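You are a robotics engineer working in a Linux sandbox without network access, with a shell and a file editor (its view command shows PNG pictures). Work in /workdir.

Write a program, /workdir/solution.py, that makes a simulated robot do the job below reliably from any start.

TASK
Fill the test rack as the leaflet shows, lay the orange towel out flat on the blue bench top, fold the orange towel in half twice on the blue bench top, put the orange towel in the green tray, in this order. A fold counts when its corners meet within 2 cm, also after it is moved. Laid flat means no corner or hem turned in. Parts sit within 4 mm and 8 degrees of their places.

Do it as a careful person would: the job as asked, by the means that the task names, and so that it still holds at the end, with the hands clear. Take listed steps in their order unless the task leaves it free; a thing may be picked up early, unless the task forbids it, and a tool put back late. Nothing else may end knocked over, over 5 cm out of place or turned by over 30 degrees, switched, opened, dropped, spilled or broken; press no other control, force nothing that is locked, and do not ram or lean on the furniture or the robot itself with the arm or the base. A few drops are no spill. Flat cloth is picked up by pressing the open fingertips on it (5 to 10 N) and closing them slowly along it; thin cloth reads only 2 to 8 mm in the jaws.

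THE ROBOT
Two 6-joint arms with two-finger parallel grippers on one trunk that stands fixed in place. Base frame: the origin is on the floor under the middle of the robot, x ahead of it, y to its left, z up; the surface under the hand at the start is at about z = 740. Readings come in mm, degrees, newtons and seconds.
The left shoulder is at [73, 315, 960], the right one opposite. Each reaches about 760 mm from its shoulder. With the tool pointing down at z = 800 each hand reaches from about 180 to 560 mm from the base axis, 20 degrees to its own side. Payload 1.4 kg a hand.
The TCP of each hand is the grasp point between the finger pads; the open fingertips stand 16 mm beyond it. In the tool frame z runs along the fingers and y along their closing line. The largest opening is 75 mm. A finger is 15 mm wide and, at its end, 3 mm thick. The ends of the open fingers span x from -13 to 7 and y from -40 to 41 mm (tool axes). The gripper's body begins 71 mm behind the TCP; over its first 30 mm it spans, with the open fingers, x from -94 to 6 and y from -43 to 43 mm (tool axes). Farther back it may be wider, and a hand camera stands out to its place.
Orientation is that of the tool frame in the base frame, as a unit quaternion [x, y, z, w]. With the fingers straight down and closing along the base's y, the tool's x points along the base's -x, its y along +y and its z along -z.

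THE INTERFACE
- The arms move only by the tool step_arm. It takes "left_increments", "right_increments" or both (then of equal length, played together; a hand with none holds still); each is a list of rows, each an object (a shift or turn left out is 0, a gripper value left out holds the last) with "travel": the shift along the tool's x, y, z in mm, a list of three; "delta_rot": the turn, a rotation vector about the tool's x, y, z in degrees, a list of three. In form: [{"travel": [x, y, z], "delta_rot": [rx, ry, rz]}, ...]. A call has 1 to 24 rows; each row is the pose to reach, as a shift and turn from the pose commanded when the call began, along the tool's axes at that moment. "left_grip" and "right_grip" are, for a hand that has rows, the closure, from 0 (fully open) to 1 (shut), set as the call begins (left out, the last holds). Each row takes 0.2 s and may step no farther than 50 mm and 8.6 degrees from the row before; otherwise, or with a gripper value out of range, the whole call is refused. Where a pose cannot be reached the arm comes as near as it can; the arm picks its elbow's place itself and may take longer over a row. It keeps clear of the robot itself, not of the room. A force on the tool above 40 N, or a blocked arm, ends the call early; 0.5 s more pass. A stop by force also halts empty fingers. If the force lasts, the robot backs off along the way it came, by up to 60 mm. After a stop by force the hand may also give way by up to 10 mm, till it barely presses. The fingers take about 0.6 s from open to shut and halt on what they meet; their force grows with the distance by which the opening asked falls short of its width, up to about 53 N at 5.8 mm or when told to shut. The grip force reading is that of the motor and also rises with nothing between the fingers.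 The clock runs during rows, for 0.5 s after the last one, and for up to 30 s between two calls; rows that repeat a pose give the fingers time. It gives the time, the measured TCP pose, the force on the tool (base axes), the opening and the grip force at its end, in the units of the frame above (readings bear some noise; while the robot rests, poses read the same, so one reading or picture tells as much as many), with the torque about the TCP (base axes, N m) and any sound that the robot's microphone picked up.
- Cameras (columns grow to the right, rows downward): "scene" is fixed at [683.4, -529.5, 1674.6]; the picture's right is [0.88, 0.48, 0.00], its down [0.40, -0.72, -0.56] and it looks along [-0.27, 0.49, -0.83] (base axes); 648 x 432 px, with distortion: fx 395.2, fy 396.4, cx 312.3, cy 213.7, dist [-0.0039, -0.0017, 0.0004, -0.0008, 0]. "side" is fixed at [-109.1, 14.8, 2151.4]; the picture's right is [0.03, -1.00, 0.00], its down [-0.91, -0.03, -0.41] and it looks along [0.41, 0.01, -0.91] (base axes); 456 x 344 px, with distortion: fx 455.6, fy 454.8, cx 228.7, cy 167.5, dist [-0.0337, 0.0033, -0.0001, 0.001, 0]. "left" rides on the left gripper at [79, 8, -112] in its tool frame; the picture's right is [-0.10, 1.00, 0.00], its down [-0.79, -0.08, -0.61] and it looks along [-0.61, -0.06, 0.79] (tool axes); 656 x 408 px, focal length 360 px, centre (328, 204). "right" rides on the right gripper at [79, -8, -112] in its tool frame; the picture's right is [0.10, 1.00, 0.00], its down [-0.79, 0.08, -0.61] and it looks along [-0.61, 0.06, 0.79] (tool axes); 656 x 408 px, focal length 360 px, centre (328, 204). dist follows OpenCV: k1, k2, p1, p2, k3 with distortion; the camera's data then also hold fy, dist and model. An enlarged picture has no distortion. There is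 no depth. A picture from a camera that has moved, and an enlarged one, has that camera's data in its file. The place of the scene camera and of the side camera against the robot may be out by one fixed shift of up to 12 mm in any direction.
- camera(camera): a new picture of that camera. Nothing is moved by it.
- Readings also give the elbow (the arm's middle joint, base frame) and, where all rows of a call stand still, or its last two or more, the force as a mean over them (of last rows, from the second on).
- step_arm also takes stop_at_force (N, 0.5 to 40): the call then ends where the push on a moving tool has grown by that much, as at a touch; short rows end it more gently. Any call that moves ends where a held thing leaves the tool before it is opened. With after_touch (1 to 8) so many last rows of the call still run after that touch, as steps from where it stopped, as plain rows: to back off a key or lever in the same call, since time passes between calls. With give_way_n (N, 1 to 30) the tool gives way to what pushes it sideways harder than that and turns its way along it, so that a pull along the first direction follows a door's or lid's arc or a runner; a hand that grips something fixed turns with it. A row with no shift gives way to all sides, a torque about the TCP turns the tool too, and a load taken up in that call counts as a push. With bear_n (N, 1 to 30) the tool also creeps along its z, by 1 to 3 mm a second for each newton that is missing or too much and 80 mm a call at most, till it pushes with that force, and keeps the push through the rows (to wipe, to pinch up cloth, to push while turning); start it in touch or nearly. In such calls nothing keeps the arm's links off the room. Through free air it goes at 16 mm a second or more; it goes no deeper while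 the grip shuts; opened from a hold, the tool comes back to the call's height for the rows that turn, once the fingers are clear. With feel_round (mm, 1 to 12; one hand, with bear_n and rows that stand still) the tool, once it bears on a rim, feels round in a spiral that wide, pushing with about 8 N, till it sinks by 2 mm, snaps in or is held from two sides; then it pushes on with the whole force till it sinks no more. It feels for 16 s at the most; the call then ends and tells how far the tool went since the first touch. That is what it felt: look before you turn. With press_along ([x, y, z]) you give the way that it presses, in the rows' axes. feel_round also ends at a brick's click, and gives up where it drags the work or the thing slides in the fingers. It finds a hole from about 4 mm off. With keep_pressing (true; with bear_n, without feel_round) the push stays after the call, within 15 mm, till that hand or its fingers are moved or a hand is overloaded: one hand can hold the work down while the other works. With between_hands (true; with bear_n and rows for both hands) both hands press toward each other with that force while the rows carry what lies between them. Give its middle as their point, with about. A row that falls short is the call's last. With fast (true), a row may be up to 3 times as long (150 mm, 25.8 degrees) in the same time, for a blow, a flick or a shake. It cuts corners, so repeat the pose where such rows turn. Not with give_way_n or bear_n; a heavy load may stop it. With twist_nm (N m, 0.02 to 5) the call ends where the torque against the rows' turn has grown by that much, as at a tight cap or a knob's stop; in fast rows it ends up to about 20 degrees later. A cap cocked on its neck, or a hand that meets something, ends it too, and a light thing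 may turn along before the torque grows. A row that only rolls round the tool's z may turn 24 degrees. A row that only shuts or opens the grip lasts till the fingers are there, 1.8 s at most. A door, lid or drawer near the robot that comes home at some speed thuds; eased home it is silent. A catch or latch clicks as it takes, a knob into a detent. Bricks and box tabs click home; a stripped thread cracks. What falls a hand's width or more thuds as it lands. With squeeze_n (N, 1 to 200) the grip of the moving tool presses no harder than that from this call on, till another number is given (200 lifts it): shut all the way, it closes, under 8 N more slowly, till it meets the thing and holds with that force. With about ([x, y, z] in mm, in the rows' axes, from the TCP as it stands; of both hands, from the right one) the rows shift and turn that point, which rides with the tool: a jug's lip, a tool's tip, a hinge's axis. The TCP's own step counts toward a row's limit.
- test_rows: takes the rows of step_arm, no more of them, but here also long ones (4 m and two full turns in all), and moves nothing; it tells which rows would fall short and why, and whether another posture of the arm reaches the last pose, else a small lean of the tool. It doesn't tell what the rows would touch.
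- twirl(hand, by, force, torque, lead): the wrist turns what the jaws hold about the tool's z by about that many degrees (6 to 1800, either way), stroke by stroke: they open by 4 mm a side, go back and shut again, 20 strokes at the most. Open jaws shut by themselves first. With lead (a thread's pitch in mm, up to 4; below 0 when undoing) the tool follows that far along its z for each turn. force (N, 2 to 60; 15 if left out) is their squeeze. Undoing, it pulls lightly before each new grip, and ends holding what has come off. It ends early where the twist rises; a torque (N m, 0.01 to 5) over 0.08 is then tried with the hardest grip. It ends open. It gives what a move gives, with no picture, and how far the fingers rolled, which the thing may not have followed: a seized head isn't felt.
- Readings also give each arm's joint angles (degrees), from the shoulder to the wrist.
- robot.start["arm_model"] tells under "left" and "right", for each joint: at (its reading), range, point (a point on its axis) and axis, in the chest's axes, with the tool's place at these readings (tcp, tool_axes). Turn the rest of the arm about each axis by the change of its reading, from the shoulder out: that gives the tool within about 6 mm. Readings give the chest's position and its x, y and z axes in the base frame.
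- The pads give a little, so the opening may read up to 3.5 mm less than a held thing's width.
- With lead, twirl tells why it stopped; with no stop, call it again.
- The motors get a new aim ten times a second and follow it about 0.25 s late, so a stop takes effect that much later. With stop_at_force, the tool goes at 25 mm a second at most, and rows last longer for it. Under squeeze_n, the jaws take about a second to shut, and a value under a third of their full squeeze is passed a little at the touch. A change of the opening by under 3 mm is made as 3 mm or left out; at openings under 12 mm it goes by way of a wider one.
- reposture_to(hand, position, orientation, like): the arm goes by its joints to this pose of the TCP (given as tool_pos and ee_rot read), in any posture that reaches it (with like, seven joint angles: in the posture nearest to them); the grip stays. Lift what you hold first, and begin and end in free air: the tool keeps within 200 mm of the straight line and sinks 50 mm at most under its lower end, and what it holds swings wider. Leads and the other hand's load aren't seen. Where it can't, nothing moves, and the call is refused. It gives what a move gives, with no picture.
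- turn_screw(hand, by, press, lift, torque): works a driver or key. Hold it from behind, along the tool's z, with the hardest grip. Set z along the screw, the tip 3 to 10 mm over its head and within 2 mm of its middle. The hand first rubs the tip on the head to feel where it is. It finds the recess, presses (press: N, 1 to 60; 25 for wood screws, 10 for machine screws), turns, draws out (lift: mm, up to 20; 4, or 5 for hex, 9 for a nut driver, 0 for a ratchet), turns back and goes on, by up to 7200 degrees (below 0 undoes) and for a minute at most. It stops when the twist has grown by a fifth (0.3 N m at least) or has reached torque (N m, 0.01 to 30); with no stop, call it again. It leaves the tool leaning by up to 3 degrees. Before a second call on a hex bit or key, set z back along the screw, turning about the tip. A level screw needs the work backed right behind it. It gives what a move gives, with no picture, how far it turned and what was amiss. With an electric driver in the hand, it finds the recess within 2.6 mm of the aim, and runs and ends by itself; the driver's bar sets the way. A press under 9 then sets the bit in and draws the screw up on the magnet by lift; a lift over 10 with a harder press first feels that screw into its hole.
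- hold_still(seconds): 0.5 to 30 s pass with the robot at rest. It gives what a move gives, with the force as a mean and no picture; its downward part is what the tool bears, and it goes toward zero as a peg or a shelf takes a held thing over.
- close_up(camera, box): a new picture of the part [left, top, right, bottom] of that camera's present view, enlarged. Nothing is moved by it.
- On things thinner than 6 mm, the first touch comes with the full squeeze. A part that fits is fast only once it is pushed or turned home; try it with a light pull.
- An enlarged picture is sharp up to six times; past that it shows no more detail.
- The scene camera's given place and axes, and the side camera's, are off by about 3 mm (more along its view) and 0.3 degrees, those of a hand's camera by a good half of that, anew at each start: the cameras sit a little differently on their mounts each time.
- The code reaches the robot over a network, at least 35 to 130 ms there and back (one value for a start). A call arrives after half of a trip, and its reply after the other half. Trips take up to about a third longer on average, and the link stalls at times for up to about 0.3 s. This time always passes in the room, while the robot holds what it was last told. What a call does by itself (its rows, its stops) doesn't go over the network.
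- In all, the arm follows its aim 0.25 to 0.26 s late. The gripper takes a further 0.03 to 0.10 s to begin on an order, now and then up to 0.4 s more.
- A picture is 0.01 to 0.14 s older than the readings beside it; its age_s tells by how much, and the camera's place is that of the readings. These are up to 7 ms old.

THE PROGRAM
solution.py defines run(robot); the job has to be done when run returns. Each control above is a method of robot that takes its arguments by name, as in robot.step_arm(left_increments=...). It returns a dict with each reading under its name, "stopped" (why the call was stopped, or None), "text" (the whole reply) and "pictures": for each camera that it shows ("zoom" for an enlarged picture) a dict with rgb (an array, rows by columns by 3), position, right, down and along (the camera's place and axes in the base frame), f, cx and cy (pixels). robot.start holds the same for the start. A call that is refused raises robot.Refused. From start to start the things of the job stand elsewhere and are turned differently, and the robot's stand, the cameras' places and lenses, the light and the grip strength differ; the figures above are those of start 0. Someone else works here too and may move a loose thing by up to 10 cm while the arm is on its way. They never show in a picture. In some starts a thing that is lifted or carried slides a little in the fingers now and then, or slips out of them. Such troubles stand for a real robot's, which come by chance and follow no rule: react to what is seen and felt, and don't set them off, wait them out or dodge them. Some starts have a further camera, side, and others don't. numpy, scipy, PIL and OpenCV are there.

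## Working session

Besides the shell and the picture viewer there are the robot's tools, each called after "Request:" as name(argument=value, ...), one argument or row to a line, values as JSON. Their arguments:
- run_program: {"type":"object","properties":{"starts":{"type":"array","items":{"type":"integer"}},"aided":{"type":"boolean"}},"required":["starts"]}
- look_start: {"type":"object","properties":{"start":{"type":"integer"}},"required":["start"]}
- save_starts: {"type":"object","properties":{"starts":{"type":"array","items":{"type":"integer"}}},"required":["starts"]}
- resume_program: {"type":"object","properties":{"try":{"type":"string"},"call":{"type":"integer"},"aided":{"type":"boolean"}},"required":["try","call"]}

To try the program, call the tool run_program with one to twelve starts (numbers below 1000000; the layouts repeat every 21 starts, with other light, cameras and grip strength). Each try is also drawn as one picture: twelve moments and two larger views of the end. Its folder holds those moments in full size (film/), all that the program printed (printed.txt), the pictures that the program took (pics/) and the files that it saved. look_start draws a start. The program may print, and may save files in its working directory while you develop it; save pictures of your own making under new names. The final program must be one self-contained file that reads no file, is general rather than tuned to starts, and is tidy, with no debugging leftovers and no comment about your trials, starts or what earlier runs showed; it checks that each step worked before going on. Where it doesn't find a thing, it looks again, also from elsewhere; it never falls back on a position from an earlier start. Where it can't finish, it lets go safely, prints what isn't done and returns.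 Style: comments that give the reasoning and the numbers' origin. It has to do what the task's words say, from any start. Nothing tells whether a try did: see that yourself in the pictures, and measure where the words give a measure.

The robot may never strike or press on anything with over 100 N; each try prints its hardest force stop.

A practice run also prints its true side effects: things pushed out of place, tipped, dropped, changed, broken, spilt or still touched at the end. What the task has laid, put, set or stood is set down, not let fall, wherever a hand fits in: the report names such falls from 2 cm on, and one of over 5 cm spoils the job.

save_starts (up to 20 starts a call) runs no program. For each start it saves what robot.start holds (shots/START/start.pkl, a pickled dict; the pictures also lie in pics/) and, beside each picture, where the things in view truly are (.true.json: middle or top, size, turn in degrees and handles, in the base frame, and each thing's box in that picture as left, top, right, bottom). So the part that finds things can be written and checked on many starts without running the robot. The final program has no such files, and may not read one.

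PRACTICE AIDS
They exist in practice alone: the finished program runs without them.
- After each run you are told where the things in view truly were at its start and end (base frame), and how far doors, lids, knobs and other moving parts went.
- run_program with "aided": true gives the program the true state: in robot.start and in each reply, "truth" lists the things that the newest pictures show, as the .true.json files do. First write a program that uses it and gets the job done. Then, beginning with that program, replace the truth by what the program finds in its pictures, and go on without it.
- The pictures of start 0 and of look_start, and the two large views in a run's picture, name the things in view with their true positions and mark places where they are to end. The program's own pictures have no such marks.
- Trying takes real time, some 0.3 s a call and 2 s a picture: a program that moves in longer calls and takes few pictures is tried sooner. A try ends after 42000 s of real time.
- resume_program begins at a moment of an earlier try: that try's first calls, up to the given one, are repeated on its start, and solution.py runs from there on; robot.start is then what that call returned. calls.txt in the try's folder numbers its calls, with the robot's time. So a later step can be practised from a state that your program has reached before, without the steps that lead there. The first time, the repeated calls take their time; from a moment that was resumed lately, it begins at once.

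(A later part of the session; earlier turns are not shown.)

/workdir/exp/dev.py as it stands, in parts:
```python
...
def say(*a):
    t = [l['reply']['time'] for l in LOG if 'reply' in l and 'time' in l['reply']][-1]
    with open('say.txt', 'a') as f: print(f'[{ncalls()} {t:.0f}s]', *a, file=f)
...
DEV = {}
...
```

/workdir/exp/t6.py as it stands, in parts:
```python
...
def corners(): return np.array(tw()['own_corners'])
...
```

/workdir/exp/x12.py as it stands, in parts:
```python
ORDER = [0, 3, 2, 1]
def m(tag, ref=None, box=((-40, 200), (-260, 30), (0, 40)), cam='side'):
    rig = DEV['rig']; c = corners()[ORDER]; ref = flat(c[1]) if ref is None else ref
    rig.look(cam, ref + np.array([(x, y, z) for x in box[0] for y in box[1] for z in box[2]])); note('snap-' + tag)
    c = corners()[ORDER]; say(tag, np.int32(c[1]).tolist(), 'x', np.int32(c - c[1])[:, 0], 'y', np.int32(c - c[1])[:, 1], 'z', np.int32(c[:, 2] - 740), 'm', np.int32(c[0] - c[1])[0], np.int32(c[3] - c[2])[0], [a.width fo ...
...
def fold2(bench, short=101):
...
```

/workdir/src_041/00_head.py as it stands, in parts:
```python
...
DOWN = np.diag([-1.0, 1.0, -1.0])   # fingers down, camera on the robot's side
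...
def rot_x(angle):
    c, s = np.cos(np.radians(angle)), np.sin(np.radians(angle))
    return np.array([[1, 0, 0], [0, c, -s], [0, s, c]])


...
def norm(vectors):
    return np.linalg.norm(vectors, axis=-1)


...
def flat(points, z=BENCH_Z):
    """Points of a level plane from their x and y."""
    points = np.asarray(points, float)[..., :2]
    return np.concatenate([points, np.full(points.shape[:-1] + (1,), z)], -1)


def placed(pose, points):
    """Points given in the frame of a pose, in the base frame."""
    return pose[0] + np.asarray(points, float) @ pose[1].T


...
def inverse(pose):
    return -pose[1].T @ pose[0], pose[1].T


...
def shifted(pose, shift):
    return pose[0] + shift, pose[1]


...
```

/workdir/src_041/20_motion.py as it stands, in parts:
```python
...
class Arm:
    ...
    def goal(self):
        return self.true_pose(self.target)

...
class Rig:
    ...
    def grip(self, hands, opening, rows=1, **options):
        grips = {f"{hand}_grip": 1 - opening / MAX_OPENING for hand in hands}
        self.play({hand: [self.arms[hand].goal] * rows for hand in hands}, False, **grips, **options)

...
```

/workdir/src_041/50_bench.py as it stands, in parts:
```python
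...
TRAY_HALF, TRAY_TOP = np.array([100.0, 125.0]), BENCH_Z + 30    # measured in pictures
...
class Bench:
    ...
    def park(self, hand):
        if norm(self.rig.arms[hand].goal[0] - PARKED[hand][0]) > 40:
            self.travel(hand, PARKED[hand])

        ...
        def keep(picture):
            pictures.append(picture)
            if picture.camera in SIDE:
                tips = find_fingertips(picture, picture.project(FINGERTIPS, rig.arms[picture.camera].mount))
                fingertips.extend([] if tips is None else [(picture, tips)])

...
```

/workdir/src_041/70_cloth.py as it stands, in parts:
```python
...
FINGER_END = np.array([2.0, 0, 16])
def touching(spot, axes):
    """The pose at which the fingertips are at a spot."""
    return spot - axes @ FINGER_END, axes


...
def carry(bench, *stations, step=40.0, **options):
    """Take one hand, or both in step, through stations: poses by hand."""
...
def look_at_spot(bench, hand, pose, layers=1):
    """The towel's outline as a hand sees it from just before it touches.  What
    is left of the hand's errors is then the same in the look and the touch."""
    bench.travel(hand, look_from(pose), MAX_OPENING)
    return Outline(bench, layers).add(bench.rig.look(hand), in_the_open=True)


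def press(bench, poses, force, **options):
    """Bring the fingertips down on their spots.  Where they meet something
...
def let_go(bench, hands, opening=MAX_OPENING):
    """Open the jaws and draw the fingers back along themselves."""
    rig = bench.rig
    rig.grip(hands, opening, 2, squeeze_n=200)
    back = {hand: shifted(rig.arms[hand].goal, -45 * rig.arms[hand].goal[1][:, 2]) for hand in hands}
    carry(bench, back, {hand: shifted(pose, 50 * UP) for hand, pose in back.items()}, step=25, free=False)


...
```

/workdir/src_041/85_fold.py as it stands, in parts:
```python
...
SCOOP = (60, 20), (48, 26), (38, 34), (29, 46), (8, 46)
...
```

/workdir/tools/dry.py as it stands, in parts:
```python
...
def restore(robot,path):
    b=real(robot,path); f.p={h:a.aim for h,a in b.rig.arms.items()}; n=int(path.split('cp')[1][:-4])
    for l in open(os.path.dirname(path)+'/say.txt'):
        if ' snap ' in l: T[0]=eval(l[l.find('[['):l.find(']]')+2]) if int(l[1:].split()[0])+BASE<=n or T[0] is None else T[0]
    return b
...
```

```bash
cd /workdir; ls runs | tail -3; cat exp/x12.py; wc -l src/*.py
```

```text
041_start147
041_start148
041_start149
ORDER = [0, 3, 2, 1]
def m(tag, ref=None, box=((-40, 200), (-260, 30), (0, 40)), cam='side'):
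    rig = DEV['rig']; c = corners()[ORDER]; ref = flat(c[1]) if ref is None else ref
    rig.look(cam, ref + np.array([(x, y, z) for x in box[0] for y in box[1] for z in box[2]])); note('snap-' + tag)
    c = corners()[ORDER]; say(tag, np.int32(c[1]).tolist(), 'x', np.int32(c - c[1])[:, 0], 'y', np.int32(c - c[1])[:, 1], 'z', np.int32(c[:, 2] - 740), 'm', np.int32(c[0] - c[1])[0], np.int32(c[3] - c[2])[0], [a.width for a in rig.arms.values()], 'wall', int(time.time() - DEV['t0']))
def crease(bench, outline):
    rig = bench.rig; c = corners()[ORDER]; poses = {}
    for hand, side, k in (('left', 1, 1), ('right', -1, 2)):
        guess = flat(c[k] + [130, -side * 25, 0], 752); facing = rot_z(-90 * side)
        view = look_at_spot(bench, hand, *steady_poses(bench, hand, (guess, facing)), 4); note('own')
        front = view.border[abs(view.border[:, 1] - guess[1]) < 12, 0].max(); say('front', hand, front - c[k, 0], front - c[[0, 0, 3][k], 0])
        poses[hand] = steady_poses(bench, hand, (flat([front - 14, guess[1]], 750), facing))[0]
    box = ((-40, 200), (-420, 30), (0, 40))
    m('before', box=box)
    carry(bench, {h: shifted(p, 40 * UP) for h, p in poses.items()}, free=False, left_grip=1, right_grip=1)
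    carry(bench, {h: shifted(p, -give(h, p, 4) * UP) for h, p in poses.items()}, step=15, free=False)
    say('tips', [(fingertips_of(a.pose), a.force) for a in rig.arms.values()]); m('pressed', box=box)
    carry(bench, {h: shifted(p, 60 * UP) for h, p in poses.items()}, free=False); m('creased', box=box)
    for h in SIDE:
        rig.look(h); note('own')
    for h in SIDE: bench.park(h)
def fold2(bench, short=101):
    rig, h, c = bench.rig, 'left', corners()[ORDER]; lying = flat(c[1], 750); across, along = X, Y
    to_end = lambda short, z=44: 70 * across - short * along + (z - 10) * UP
    start, end = steady_poses(bench, h, (flat([c[2, 0], c[2:, 1].mean()], 750) + 70 * across + 34 * along, np.eye(3)), (lying - 20 * along + to_end(short), np.eye(3)))
    bench.travel(h, shifted(start, 60 * UP), 75); pinch(bench, {h: start}, 56, 9)
    carry(bench, *arch(start, end, np.linspace(0.05, 0.6, 11)), step=30, free=False); m('top')
    c = corners()[ORDER]; DEV['ref'] = lying = flat([c[1, 0], c[:2, 1].mean()], 750)
    over = lambda short, z: {h: touching(lying + to_end(short, z), end[1])}
    carry(bench, *arch(start, over(short, 44)[h], np.linspace(0.6, 1, 9)), step=30, free=False)
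    carry(bench, over(80, 38), over(68, 35), step=15, free=False); rig.grip([h], 75, 2, squeeze_n=200)
    carry(bench, over(68, 80), free=False); carry(bench, over(149, 80), free=False, left_grip=1)
    carry(bench, over(146, 22), over(66, 24), over(36, 60), over(36, 140), step=15, free=False); bench.park(h); m('brushed')
def transfer(bench, off=10, inset=38):
    rig, h = bench.rig, 'right'; tray = np.array([480, -300, 740.]), np.eye(3); bench.tray = tray, TRAY_HALF, 10; arm = rig.arms[h]
    box = flat(DEV['ref'] + [68, -100, 0]), rot_z(-1); guess = placed(box, [-off, inset - 88, 21])
    def pose(pin, opening, tilt): axes = box[1] @ rot_x(tilt); return touching(pin - opening / 2 * axes[:, 1], axes @ DOWN)
    view = look_at_spot(bench, h, pose(guess, *SCOOP[0]), 2); local = placed(inverse(box), flat(view.border))
    pin = placed(box, [-off, local[abs(local[:, 0] + off) < 12, 1].min(initial=0) + inset, 21]); say('pin', pin, guess)
    if norm(pin - guess) > 25: pin = guess
    first = pose(pin, *SCOOP[0]); press(bench, {h: first}, 5, right_grip=1 - SCOOP[0][0] / 75); sunk = arm.goal[0] - first[0]
    def tips(): return [np.int32(placed(arm.pose, FINGER_END + [0, s * arm.width / 2, 0]) - flat(pin)).tolist() for s in (-1, 1)]
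    say('tips', tips(), arm.force)
    for opening, tilt in SCOOP[1:-1]:
        carry(bench, {h: shifted(pose(pin, opening, tilt), sunk)}, free=False, right_grip=1 - opening / 75); say('tips', tips(), arm.force)
    start = pose(pin, *SCOOP[-1]); carry(bench, {h: start}, free=False, right_grip=1, squeeze_n=45); rig.grip([h], 0, 3); say('tips', tips(), arm.force); m('shut')
    at = lambda x, y, z: {h: touching(placed(tray, [x - off, y, z]), rot_x(46) @ DOWN)}
    carry(bench, at(5, 330, 28), at(3, 230, 28), step=30, free=False); m('dragged'); say('grip', fingertips_of(arm.pose))
    carry(bench, at(0, 160, 52), at(0, 70, 52), step=30, free=False); m('rim')
    carry(bench, at(0, 0, 45), step=30, free=False); m('rim')
    carry(bench, at(0, -70, 28), step=30, free=False); m('laid')
    let_go(bench, [h], 45); bench.park(h); m('tray')
def main(robot):
    bench = restore(robot, '/workdir/runs/017_start115/cp175.pkl'); DEV['base'] = 175
    crease(bench, None); fold2(bench); keep('fold2', ref=DEV['ref']); transfer(bench)
   171 src/00_head.py
   257 src/10_vision.py
   284 src/20_motion.py
    66 src/30_calibrate.py
   149 src/40_items.py
   360 src/50_bench.py
   279 src/60_rack.py
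   400 src/70_cloth.py
   252 src/80_towel.py
   187 src/85_fold.py
    64 src/90_run.py
  2469 total
```

```bash
cd /workdir; cat src/85_fold.py
```

```text
# ------------------------------------------------------------------ folding

def steady_poses(bench, hand, *stations):
    """Poses for a pinch and for the stations after it, each a spot and the way the hand is
    turned.  All have the same least lean that reaches them: a change would twist the towel."""
    arm = bench.rig.arms[hand]
    for lean in range(0, 45, 2):
        poses = [touching(spot, turned @ tool_axes(0, lean)) for spot, turned in stations]
        needed = poses + [shifted(poses[0], -give(hand, poses[0], PRESS) * UP), look_from(poses[0])]
        if all(arm.reaches(pose, 1.5) for pose in needed):
            return poses
    raise Trouble(f"the {hand} hand can't reach the towel where it lies")


def check_unmoved(shift):
    if norm(shift) > 25:
        raise Trouble("the towel is not where it was seen")


def hem_spot(outline, first, second):
    """The spot 22 mm inside the middle of a short hem, which may be bowed, and the turn
    that faces the towel.  The hem's corners are near two points, given clockwise.
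    The far half will be the lower layer, which has the longer way round as it is laid."""
    first, second = outline.tip(first)[0], outline.tip(second)[0]
    along, middle = unit(second - first), (first + second) / 2 + [DEV["shift"], 0]
    inward = along[::-1] * [1, -1]
    hem = outline.border[norm(outline.border - middle) < 60]
    if not len(hem):
        raise Trouble("the towel's hem is not straight")
    hem = hem[abs((hem - middle) @ along).argmin()]
    say("hem", first, second, "bow", round((hem - middle) @ inward), "true", np.int32(tw()["own_corners"]).tolist())  # DEV
    return flat(middle + ((hem - middle) @ inward + 22) * inward, BENCH_Z + LAYER), rot_z(heading(inward))


def fold_lengthwise(bench, place, outline):
    """Lift the flat towel by the middles of its short hems and lay it down with the fold
    ahead.  Its own weight brings the corners together.  The strip is laid far enough to
    the left for the left hand to reach its right end."""
    spots, poses, ends = {}, {}, {}
    for hand, corners in zip(SIDE, outline.corners().reshape(2, 2, 2)):
        view = look_at_spot(bench, hand, *steady_poses(bench, hand, hem_spot(outline, *corners)))
        spot, facing = hem_spot(view, *corners)
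        check_unmoved(spot - hem_spot(outline, *corners)[0])
        spots[hand] = spot, rot_z(DEV["skew"]) @ facing
    gap = norm(spots["left"][0] - spots["right"][0]) + 4
    for hand, side in SIDE.items():
        end = flat([place[0] + 20, max(place[1], 95) + side * gap / 2], BENCH_Z + 20)
        poses[hand], ends[hand] = steady_poses(bench, hand, spots[hand], (end, rot_z(-90 * side)))
    if len(pinch(bench, poses, 56)) < 2:
        raise Trouble("the hands do not catch the towel's hems")
    hang(bench, ends, X, 135, 190, step=20)
    draw_out(bench, ends, X, 135, 190)
    let_go(bench, list(SIDE), 56)
    return look_over(bench, 2)


def arch(start, end, parts):
    """Stations of the left hand on a half ellipse, 120 mm high.  That is lower than the
    half strip is long, so the other half is never lifted."""
    return [{"left": shifted(blend(start, end, (1 - np.cos(angle)) / 2), 120 * np.sin(angle) * UP)}
            for angle in np.pi * parts]


def fold_across(bench, place, outline):
    """Turn the strip's right end over onto its left end, like a page.

    The hand stays upright, so the end arrives rolled back under the fingers.  It is set
    down short, where the new fold still stands in a loop, and drawn on until that is taut.
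    Brushed open, the corners then lie 70 mm beyond the fingers (measured in pictures)."""
    rig = bench.rig
    lying, _, _, seen = flat(outline.corners(), BENCH_Z + 2 * LAYER)
    facing = rot_z(heading(lying - seen) - 90)
    across, along, _ = facing.T
    view = look_at_spot(bench, "left", *steady_poses(bench, "left", (seen + 10 * (across + along), facing)), 3)
    turning = flat(view.tip(seen[:2])[0], BENCH_Z + 2 * LAYER)
    check_unmoved(turning - seen)
    say("turning", seen[:2], turning[:2], "true", np.int32(tw()["own_corners"]).tolist())  # DEV
    shear = 0.55 * DEV["skew"]

    def short_of(corner, short, height):
        """A spot over the strip's middle line; the corner is that of the layer that stands out."""
        return flat(corner + DEV["across"] * across - (short + shear / 2) * along, BENCH_Z + height)

    # The pleat in the jaws draws the strip along by about 20 mm.
    start, end, _ = steady_poses(bench, "left", (turning + 70 * across + (34 + shear / 2) * along, facing),
                                 (short_of(lying, 121, 44), facing), (short_of(lying, 50, 30), facing))
    if not pinch(bench, {"left": start}, 56, 9) or rig.arms["left"].width < THICK - 0.5:
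        raise Trouble("the left hand does not catch both layers")
    carry(bench, *arch(start, end, np.linspace(0.05, 0.6, 11)), step=30, free=False)
    # Turned a little, the camera sees where the lying end has got to.
    top = rig.arms["left"].goal
    carry(bench, {"left": touching(fingertips_of(top), rot_z(20) @ top[1])}, free=False)
    before = lying  # DEV
    lying = flat(Outline(bench, 3).add(rig.look("left"), in_the_open=True).tip(lying[:2])[0])
    note("top")  # DEV
    say("lying", before[:2], lying[:2], "true", np.int32(tw()["own_corners"]).tolist())  # DEV

    def over(short, height):
        return {"left": touching(short_of(lying, short, height), end[1])}

    carry(bench, *arch(start, over(101, 44)["left"], np.linspace(0.6, 1, 9)), step=30, free=False)
    nose(bench, lying, facing, "arch")  # DEV
    carry(bench, over(80, 38), step=15, free=False)
    nose(bench, lying, facing, "pull1")  # DEV
    carry(bench, over(DEV["short"], 35), step=15, free=False)
    nose(bench, lying, facing, "pull2")  # DEV
    check_pinch(rig, ["left"])
    rig.grip(["left"], MAX_OPENING, 2, squeeze_n=200)
    carry(bench, over(DEV["short"], 80), free=False)
    snap("hook")  # DEV
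    # The four layers are 24 mm high, the rolled end 40 to 48 mm.
    carry(bench, over(149, 80), free=False, left_grip=1)
    carry(bench, over(146, 27), over(66, 29), over(36, 60), over(36, 140), step=15, free=False)
    nose(bench, lying, facing, "brushed")  # DEV
    DEV["lying"] = lying  # DEV
    return look_over(bench, 4)


# Opening and tilt of the right hand as one finger pins the packet, 21 mm up, while the
# other slides along the bench and under the fold; last, the jaws shut on the four layers.
SCOOP = (60, 20), (48, 26), (38, 34), (29, 46), (8, 46)


def move_packet(bench, place, outline):
    """Take the packet by its second fold and lay it down in the tray, with that fold leading.

    A plain pinch would draw the layers over one another, so the hand scoops.  It grips
    28 mm off the middle towards the open side, where the layers could otherwise slide apart."""
    if not see_tray(bench):
        raise Trouble("the tray is not to be seen")
    rig, tray, box = bench.rig, bench.tray[0], outline.rectangle()[0]

    def stations(view):
        local = placed(inverse(box), flat(view.border))
        pin = placed(box, [-28, local[abs(local[:, 0] + 28) < 12, 1].min(initial=0) + 38, 21])
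        turns = [box[1] @ rot_x(tilt) for _, tilt in SCOOP]
        return [(pin - opening / 2 * turned[:, 1], turned) for (opening, _), turned in zip(SCOOP, turns)]

    seen = stations(look_at_spot(bench, "right", *steady_poses(bench, "right", stations(outline)[0]), 2))
    check_unmoved(seen[0][0] - stations(outline)[0][0])
    say("pin", stations(outline)[0][0], seen[0][0])  # DEV
    # At this tilt the layers come to lie in the tray as they lay on the bench.
    tilt = rot_x(DEV["tilt"])
    *scoop, lifted, end = steady_poses(bench, "right", *seen, (seen[-1][0], box[1] @ tilt),
                                       (placed(tray, [-28, -70, 28]), tray[1] @ tilt))
    press(bench, {"right": scoop[0]}, PRESS, right_grip=1 - SCOOP[0][0] / MAX_OPENING)
    sunk = rig.arms["right"].goal[0] - scoop[0][0]
    for pose, (opening, _) in zip(scoop[1:-1], SCOOP[1:]):
        carry(bench, {"right": shifted(pose, sunk)}, free=False, right_grip=1 - opening / MAX_OPENING)
    snap("scooped")  # DEV
    carry(bench, {"right": shifted(scoop[-1], sunk / 4)}, free=False, right_grip=1, squeeze_n=45)
    rig.grip(["right"], 0, 3)
    snap("shut")  # DEV
    check_pinch(rig, ["right"])
    DEV["mid"] = tray[0] + [0, 100, 60]  # DEV
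    # It is peeled off the bench, not dragged.  Held off its middle, it trails 14 degrees aslant.
    way = tray[1] @ rot_z(-14) @ -Y
    carry(bench, {"right": behind(scoop[-1], way, 0, 35)},
          *({"right": behind(lifted, -box[1][:, 1], back, height)} for back, height in ((60, 130), (110, 230))),
          {"right": behind(end, way, 250, 225)}, step=25, free=False)
    draw_out(bench, {"right": end}, way, 195, 250)
    let_go(bench, ["right"], 45)
    see_tray(bench)
    return look_over(bench, 6)


def has_shape(outline, sides, slack):
    """Whether the towel fills a rectangle with about these sides that lies across the robot's front."""
    box, seen = outline.rectangle()
    return ((abs(seen - sides) < slack).all() and abs(heading(box[1][:, 0])) < 25
            and outline.share * TOWEL.prod() > 0.84 * seen.prod())


def is_strip(bench, outline):
    """The fold is round and the strip comes to lie bowed, which makes it wider than half the towel."""
    return has_shape(outline, [157, 406], [17, 17])


def is_packet(bench, outline):
    return has_shape(outline, [154, 210], [20, 18]) and bench.tray_distance(flat(outline.cells)).min() > 20


def is_in_tray(bench, outline):
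    inside = abs(placed(inverse(bench.tray[0]), flat(outline.border))[:, :2]) < TRAY_HALF
    return has_shape(outline, [154, 210], [22, 20]) and inside.all()
```

Request:
resume_program(
  try="017_start115",
  call=175,
  aided=true,
)

```text
start 115: the program ran to its end; ended at 472 s after 56 calls; force stops 0; side effects: kit acidity on the floor; kit vial on the floor; kit ammonia on the floor; kit nitrite on the floor; kit vial on the floor; kit cup on the floor; picture: runs/042_start115/film.png
truly, at the start (base frame, mm): acidity test bottle middle [225.0, 126.0, 776.0], turned -117.0 degrees; sample vial middle [259.0, 460.0, 770.0], turned 159.0 degrees; ammonia test bottle middle [340.0, 409.0, 776.0], turned -32.0 degrees; sample vial middle [253.0, 317.0, 770.0], turned 8.0 degrees; nitrite test bottle middle [441.0, 515.0, 776.0], turned 59.0 degrees; sample vial middle [461.0, 207.0, 770.0], turned 161.0 degrees; sample cup middle [351.0, 296.0, 765.0], turned 107.0 degrees; orange towel middle [511.0, 342.0, 761.0], its own corners [[515.0, 373.0, 743.0], [585.0, 258.0, 743.0], [536.0, 230.0, 759.0], [428.0, 428.0, 743.0]], 29% lying open; blue bench top top [565.0, 40.0, 740.0], turned -90.0 degrees; green tray top [480.0, -300.0, 744.0], turned -90.0 degrees; test rack middle [295.0, -280.0, 754.0], turned -90.0 degrees; towel tray middle [480.0, -300.0, 755.0], turned -90.0 degrees
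truly, at the end (base frame, mm): acidity test bottle middle [159.0, 604.0, 13.0], turned -86.0 degrees; sample vial middle [185.0, 653.0, 10.0], turned -20.0 degrees; ammonia test bottle middle [-143.0, 687.0, 13.0], turned -31.0 degrees; sample vial middle [256.0, 318.0, 750.0], turned 23.0 degrees; nitrite test bottle middle [-1250.0, 315.0, 13.0], turned -166.0 degrees; sample vial middle [116.0, 642.0, 10.0], turned 50.0 degrees; sample cup middle [370.0, 801.0, 17.0], turned -156.0 degrees; orange towel middle [476.0, -292.0, 756.0], its own corners [[415.0, -187.0, 747.0], [419.0, -213.0, 765.0], [419.0, -198.0, 759.0], [411.0, -186.0, 752.0]], 27% lying open; blue bench top top [565.0, 40.0, 740.0], turned -90.0 degrees; green tray top [479.0, -301.0, 744.0], turned -90.0 degrees; test rack middle [295.0, -280.0, 754.0], turned -90.0 degrees; towel tray middle [479.0, -301.0, 755.0], turned -90.0 degrees
```

```bash
cd /workdir; cat runs/042_start115/say.txt | cut -c1-260
```

```text
[3 366s] front left 122.0 114.0
[6 374s] front right 132.0 119.0
[7 374s] before [312, 292, 748] x [  8   0 -16  -3] y [   0    0 -395 -396] z [3 8 7 3] m 8 13 [74.7, 75.1] wall 31
[9 378s] tips [(array([420.3, 265.3, 746.3]), array([-0.4,  0.8,  3.4])), (array([412.2, -77.6, 747. ]), array([-0.5, -0.8,  3.9]))]
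[10 378s] pressed [312, 292, 748] x [  8   0 -14  -3] y [   0    0 -395 -396] z [3 8 8 3] m 8 11 [0.0, 0.0] wall 51
[12 380s] creased [311, 291, 748] x [  9   0 -14  -3] y [   0    0 -394 -395] z [3 8 7 3] m 9 11 [0.0, 0.0] wall 65
[21 406s]   press [('left', 14.7, 20, array([-1.5,  0.3,  6.3]))]
[22 407s]   press [('left', 18.9, 20, array([ 0.4, -1.6,  8.8]))]
[23 410s]   closed [('left', 11.3, 38.2)]
[26 416s] top [303, 272, 748] x [ 8  0 29 28] y [   1    0 -223 -208] z [  3   8 157 123] m 8 -1 [8.5, 0.0] wall 244
[34 435s] brushed [301, 278, 748] x [ 9  0 11 14] y [ 2  0  7 -8] z [ 3  8 15 22] m 9 3 [0.0, 0.0] wall 336
[34 435s] CHECKPOINT fold2
[37 442s] pin [360.2 127.8 761. ] [360.1 122.7 761. ]
[38 446s]   press [('right', 13.2, 12, array([-0.6, -2.8, 11. ]))]
[38 446s] tips [[-5, -60, 2], [-4, -3, 22]] [-0.6 -2.8 11. ]
[39 447s] tips [[-2, -53, 4], [0, -9, 24]] [4.6 0.6 6. ]
[40 449s] tips [[1, -43, 4], [3, -12, 24]] [ 4.2 -1.9  7.3]
[41 451s] tips [[6, -22, 3], [7, -3, 24]] [-0.8 -4.8  9.6]
[43 454s] tips [[2, -4, 15], [2, 2, 22]] [ 1.4 -0.7 -3.2]
[44 454s] shut [303, 286, 748] x [ 8  0 10 12] y [  1   0   5 -11] z [ 3  8 15 22] m 8 2 [0.0, 9.9] wall 444
[46 457s] dragged [402, 102, 748] x [ 8  0  8 11] y [  1   0  -4 -22] z [ 3  8 15 22] m 8 3 [0.0, 9.4] wall 482
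[46 457s] grip [471.8 -72.5 763.1]
[48 460s] rim [406, -59, 748] x [9 0 8 9] y [  1   0  -8 -25] z [ 3  8 15 22] m 9 1 [0.0, 9.2] wall 521
[50 462s] rim [407, -139, 755] x [7 0 7 9] y [ -7   0  -6 -22] z [ 3 15 41 54] m 7 2 [0.0, 9.2] wall 549
[52 464s] laid [411, -186, 752] x [4 0 8 7] y [ -1   0 -12 -28] z [ 7 12 19 25] m 4 -1 [0.0, 9.2] wall 576
[56 472s] tray [411, -186, 752] x [4 0 8 8] y [ -1   0 -12 -27] z [ 7 12 19 25] m 4 0 [0.0, 45.2] wall 609
```

```bash
cd /workdir
python - <<'EOF'
s=open('exp/x12.py').read()
head=s[:s.index('def crease')]; f2=s[s.index('def fold2'):s.index('def transfer')]
new='''
def scoop(bench, box, inset, off=10):
    rig, h = bench.rig, 'right'; arm = rig.arms[h]; guess = placed(box, [-off, inset - 88, 21])
    def pose(pin, opening, tilt): axes = box[1] @ rot_x(tilt); return touching(pin - opening / 2 * axes[:, 1], axes @ DOWN)
    view = look_at_spot(bench, h, pose(guess, *SCOOP[0]), 2); local = placed(inverse(box), flat(view.border))
    pin = placed(box, [-off, local[abs(local[:, 0] + off) < 12, 1].min(initial=0) + inset, 21]); say('pin', pin, guess)
    if norm(pin - guess) > 30: pin = guess
    first = pose(pin, *SCOOP[0]); press(bench, {h: first}, 5, right_grip=1 - SCOOP[0][0] / 75); sunk = arm.goal[0] - first[0]
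    def tips(): return [np.int32(placed(arm.pose, FINGER_END + [0, s * arm.width / 2, 0]) - flat(pin)).tolist() for s in (-1, 1)]
    say('tips', tips(), arm.force)
    for opening, tilt in SCOOP[1:-1]:
        carry(bench, {h: shifted(pose(pin, opening, tilt), sunk)}, free=False, right_grip=1 - opening / 75)
    say('tips', tips(), arm.force)
    start = pose(pin, *SCOOP[-1]); carry(bench, {h: start}, free=False, right_grip=1, squeeze_n=45); rig.grip([h], 0, 3); say('tips', tips(), arm.force); m('shut')
    return pin
def here():
    c = corners()[ORDER]; return flat([c[:, 0].mean() + 62, c[:, 1].mean() - 100]), np.eye(3)
def trial(bench, inset, tilt, z):
    h = 'right'; say('== variant', inset, tilt, z); pin = flat(scoop(bench, here(), inset))
    at = lambda y, z, t: {h: touching(pin + [0, y, z], rot_x(t) @ DOWN)}
    carry(bench, at(3, z, tilt), at(-65, z, tilt), step=30, free=False); m('dragged')
    carry(bench, at(-58, 26, 46), free=False); let_go(bench, [h], 45); m('released')
def transfer(bench, inset, tilt, off=10):
    rig, h = bench.rig, 'right'; tray = np.array([480, -300, 740.]), np.eye(3); bench.tray = tray, TRAY_HALF, 10; arm = rig.arms[h]
    say('== transfer', inset, tilt); pin = flat(scoop(bench, here(), inset))
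    at = lambda x, y, z, t=tilt: {h: touching(placed(tray, [x - off, y, z]), rot_x(t) @ DOWN)}
    carry(bench, {h: touching(pin + [0, 3, 32], rot_x(tilt) @ DOWN)}, at(0, 165, 58), at(0, 70, 58), step=30, free=False); m('rim')
    carry(bench, at(0, 0, 50), at(0, -84, 32), step=30, free=False); m('laid')
    carry(bench, at(0, -77, 28, 46), free=False)
    let_go(bench, [h], 45); bench.park(h); m('tray')
def main(robot):
    bench = restore(robot, '/workdir/runs/017_start115/cp175.pkl'); DEV['base'] = 175
    fold2(bench); keep('fold2', ref=DEV['ref'])
    trial(bench, 38, 0, 34); trial(bench, 25, 46, 26); transfer(bench, 28, 10)
'''
open('exp/x13.py','w').write(head+f2+new)
EOF
./build.sh exp/t6.py exp/x13.py; grep -n "def let_go" -A22 src/80_towel.py; grep -n "def carry" -A25 src/80_towel.py
```

```text
2646 solution.py
```

Request:
resume_program(
  try="017_start115",
  call=175,
  aided=true,
)

```text
start 115: the program ran to its end; ended at 438 s after 37 calls; force stops 1, the hardest at 40 N; side effects: kit acidity on the floor; kit vial on the floor; kit ammonia on the floor; kit nitrite on the floor; kit vial on the floor; kit cup on the floor; picture: runs/043_start115/film.png
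truly, at the start (base frame, mm): acidity test bottle middle [225.0, 126.0, 776.0], turned -117.0 degrees; sample vial middle [259.0, 460.0, 770.0], turned 159.0 degrees; ammonia test bottle middle [340.0, 409.0, 776.0], turned -32.0 degrees; sample vial middle [253.0, 317.0, 770.0], turned 8.0 degrees; nitrite test bottle middle [441.0, 515.0, 776.0], turned 59.0 degrees; sample vial middle [461.0, 207.0, 770.0], turned 161.0 degrees; sample cup middle [351.0, 296.0, 765.0], turned 107.0 degrees; orange towel middle [511.0, 342.0, 761.0], its own corners [[515.0, 373.0, 743.0], [585.0, 258.0, 743.0], [536.0, 230.0, 759.0], [428.0, 428.0, 743.0]], 29% lying open; blue bench top top [565.0, 40.0, 740.0], turned -90.0 degrees; green tray top [480.0, -300.0, 744.0], turned -90.0 degrees; test rack middle [295.0, -280.0, 754.0], turned -90.0 degrees; towel tray middle [480.0, -300.0, 755.0], turned -90.0 degrees
truly, at the end (base frame, mm): sample vial middle [256.0, 318.0, 750.0], turned 23.0 degrees; orange towel middle [357.0, 131.0, 751.0], its own corners [[293.0, 223.0, 743.0], [296.0, 210.0, 761.0], [293.0, 231.0, 755.0], [285.0, 222.0, 748.0]], 26% lying open; blue bench top top [565.0, 40.0, 740.0], turned -90.0 degrees; green tray top [480.0, -300.0, 744.0], turned -90.0 degrees; test rack middle [295.0, -280.0, 754.0], turned -90.0 degrees; towel tray middle [480.0, -300.0, 755.0], turned -90.0 degrees; test kit leaflet middle [754.0, 61.0, 873.0], turned -98.0 degrees
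<run_path>.Trouble: a move ended early: stopped in row 2 (right hand): the force on the tool passed its limit at 40 N (the readings are from after the
```

```bash
cd /workdir; cat runs/043_start115/say.txt | cut -c1-200
```

```text
[3 370s]   press [('left', 15.0, 20, array([-0.5,  0. ,  7.7]))]
[4 374s]   closed [('left', 7.0, 47.3)]
[7 379s] top [304, 276, 748] x [ 8  0 27 27] y [   1    0 -228 -212] z [  3   8 152 121] m 8 0 [7.0, 56.3] wall 141
[15 398s] brushed [300, 279, 748] x [ 8  0  9 13] y [ 1  0 10 -7] z [ 3  8 15 22] m 8 4 [0.0, 56.3] wall 247
[15 398s] CHECKPOINT fold2
[15 398s] == variant 38 0 34
[18 406s] pin [359.5 132.  761. ] [359.5 130.  761. ]
[19 410s]   press [('right', 14.0, 12, array([ 1.3, -1. ,  9.9]))]
[19 410s] tips [[-2, -58, 2], [-2, -2, 22]] [ 1.3 -1.   9.9]
[22 415s] tips [[10, -24, 3], [10, -4, 25]] [ 1.7 -5.2  9.6]
[24 417s] tips [[3, -1, 20], [3, 4, 25]] [ 0.6 -0.4 -3. ]
[25 417s] shut [302, 288, 748] x [ 8  0  9 12] y [  1   0   9 -10] z [ 3  8 15 22] m 8 3 [0.0, 7.9] wall 348
[27 421s] dragged [288, 224, 748] x [ 9  0  8 13] y [  1   0   9 -10] z [ 3  8 15 22] m 9 5 [0.0, 7.6] wall 395
[31 428s] released [285, 222, 748] x [ 8  0  9 13] y [  1   0   9 -10] z [ 3  8 15 22] m 8 4 [0.0, 45.4] wall 449
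[31 428s] == variant 25 46 26
[33 431s] pin [344.5  65.  761. ] [344.5  59.  761. ]
[34 434s]   press [('right', 9.5, 9, array([-1.6, -4.7, 10.1]))]
[34 434s] tips [[-3, -59, 1], [-3, -2, 21]] [-1.6 -4.7 10.1]
[37 438s] coop
    carry(bench, {h: shifted(pose(pin, opening, tilt), sunk)}, free=False, right_grip=1 - opening / 75)
    ~~~~~^^^^^^^^^^^^^^^^^^^^^^^^^^^^^^^^^^^^^^^^^^^^^^^^^^^^^^^^^^^^^^^^^^^^^^^^^^^^^^^^^^^^^^^^^^^^^^
  File "solution.py", line 1795, in carry
    bench.rig.play({hand: eased(path)[1:] for hand, path in paths.items()}, **options)
    ~~~~~~~~~~~~~~^^^^^^^^^^^^^^^^^^^^^^^^^^^^^^^^^^^^^^^^^^^^^^^^^^^^^^^^^^^^^^^^^^^^
  File "solution.py", line 590, in play
    self.send(arms, rows[first:first + 24], options)
    ~~~~~~~~~^^^^^^^^^^^^^^^^^^^^^^^^^^^^^^^^^^^^^^^
  File "solution.py", line 610, in send
    raise Trouble(f"a move ended early: {self.reply['stopped'] or 'out of reach'}")
<run_path>.Trouble: a move ended early: stopped in row 2 (right hand): the force on the tool passed its limit at 40 N (the readings are from after the stop); the commanded pose is now the measured one
```

```bash
cd /workdir; tail -22 runs/043_start115/calls.txt | cut -c1-330; grep -n "def carry" -A22 src/*.py | cut -d- -f3- ; grep -n "def press" -A42 src/*.py | cut -d- -f3-; grep -n "def let_go" -A16 src/*.py | cut -d- -f3-;  grep -n "def give" -A8 src/*.py | cut -d- -f3-
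```

```text
191 404.1 s step_arm
192 406.1 s step_arm
193 406.2 s camera
194 409.5 s step_arm
195 411.0 s step_arm
196 412.8 s step_arm
197 414.6 s step_arm
198 416.1 s step_arm
199 417.3 s step_arm
200 417.4 s close_up
201 421.4 s step_arm
202 421.4 s close_up
203 424.2 s step_arm
204 425.4 s step_arm
205 427.7 s step_arm
206 427.7 s close_up
207 430.6 s step_arm
208 430.7 s camera
209 433.8 s step_arm
210 435.3 s step_arm
211 437.1 s step_arm
212 437.9 s step_arm
src/70_cloth.py:220:def carry(bench, *stations, step=40.0, **options):
    """Take one hand, or both in step, through stations: poses by hand."""
    last = {hand: bench.rig.arms[hand].goal for hand in stations[0]}
    paths = {hand: [pose] for hand, pose in last.items()}
    for station in stations:
        count = max(len(line(last[hand], station[hand], step)) for hand in last)
        for hand, path in paths.items():
            path += [leaning(bench, hand, blend(last[hand], station[hand], (k + 1) / count)) for k in range(count)]
        last = station
    bench.rig.play({hand: eased(path)[1:] for hand, path in paths.items()}, **options)


def plan_touch(bench, hand, spot, yaw, opening, drag=0):
    """The pose with both fingertips on a spot, from which they can be moved on by `drag`,
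    whose yaw is nearest the one wanted and which leans least; None if there is none."""
    arm = bench.rig.arms[hand]
    choices = itertools.product(yaw + np.arange(-180, 180, 10), (0, 8, 16, 24, 32, 40, -10))
    out = heading(spot - shoulder(hand))
    for turned, lean in sorted(choices, key=lambda c: abs(wrap(c[0] - yaw)) + abs(c[1])
                               + 0.05 * abs(wrap(c[0] - out))):
        pose = touching(spot, tool_axes(turned, lean))
        touches = pose, shifted(pose, drag)
        needed = [shifted(touch, -give(hand, touch, PRESS) * UP) for touch in touches] + [look_from(pose)]
src/70_cloth.py:261:def press(bench, poses, force, **options):
    """Bring the fingertips down on their spots.  Where they meet something
    much sooner or later than expected, the aim is set right."""
    rig, depths = bench.rig, {hand: give(hand, pose, force) for hand, pose in poses.items()}
    carry(bench, {hand: shifted(pose, 20 * UP) for hand, pose in poses.items()},
          {hand: shifted(pose, -depths[hand] * UP) for hand, pose in poses.items()}, step=15, free=False, **options)
    for _ in range(2):
        past = {hand: rig.arms[hand].pose[0][2] - rig.arms[hand].goal[0][2] for hand in poses}
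        errors = {hand: past[hand] - np.clip(past[hand], depths[hand], 1.4 * depths[hand]) for hand in poses}
        say("  press", [(hand, round(float(past[hand]), 1), round(depths[hand]), rig.arms[hand].force) for hand in poses])  # DEV
        if all(abs(errors[hand]) < 0.25 * depths[hand] for hand in poses):
            break
        carry(bench, {hand: shifted(rig.arms[hand].goal, errors[hand] * UP) for hand in poses}, free=False)


def pinch(bench, poses, opening, force=PRESS):
    """Press the fingertips on the towel and close them; returns the hands that caught it."""
    rig = bench.rig
    press(bench, poses, force, **{f"{hand}_grip": 1 - opening / MAX_OPENING for hand in poses})
    rig.grip(poses, 0, 6, squeeze_n=45)
    say("  closed", [(hand, rig.arms[hand].width, rig.reply[hand + "_gripper_force"]) for hand in poses])  # DEV
    missed = [hand for hand in poses if not holds_cloth(rig.arms[hand])]
    if missed:
        rig.grip(missed, opening)
    for _ in range(2):
        with contextlib.suppress(Trouble):      # the robot stops if the cloth slips out
            carry(bench, {hand: shifted(pose, 15 * UP) for hand, pose in poses.items()}, step=15, free=False)
            break
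    return [hand for hand in poses if hand not in missed and holds_cloth(rig.arms[hand])]


def holds_cloth(arm):
    return 1.7 < arm.width < 30     # the brief: cloth reads 2 mm or more


def check_pinch(rig, hands):
    for hand in hands:
        if not holds_cloth(rig.arms[hand]):
            raise Trouble(f"the {hand} hand does not hold the towel")


def pinch_corner(bench, hand, outline, near, turned=0, tries=((34, 56), (42, 56), (42, 72))):
    """Pinch the towel's corner that lies near a point, trying pairs of inset and opening.  Closing
src/70_cloth.py:365:def let_go(bench, hands, opening=MAX_OPENING):
    """Open the jaws and draw the fingers back along themselves."""
    rig = bench.rig
    rig.grip(hands, opening, 2, squeeze_n=200)
    back = {hand: shifted(rig.arms[hand].goal, -45 * rig.arms[hand].goal[1][:, 2]) for hand in hands}
    carry(bench, back, {hand: shifted(pose, 50 * UP) for hand, pose in back.items()}, step=25, free=False)


def put_down(bench, place):
    """After trouble: lay down what the hands still hold, about the work place,
    and park them.  Returns the spots at which they were."""
    rig = bench.rig
    for hand, arm in rig.arms.items():
        if arm.astray:
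            with contextlib.suppress(Trouble):
                rig.jump(hand, shifted(arm.pose, 10 * UP))
    ends = {}
src/70_cloth.py:196:def give(hand, pose, force):
    """How far the soft arm must be sent past a contact to press with a force.
    It yields 1 mm for each newton at 325 mm from its shoulder."""
    return force * max(norm(pose[0][:2] - shoulder(hand)[:2]) / 325, 0.9) ** 2


def yaw_of(pose):
    return heading(np.cross(pose[1][:, 1], UP))
```

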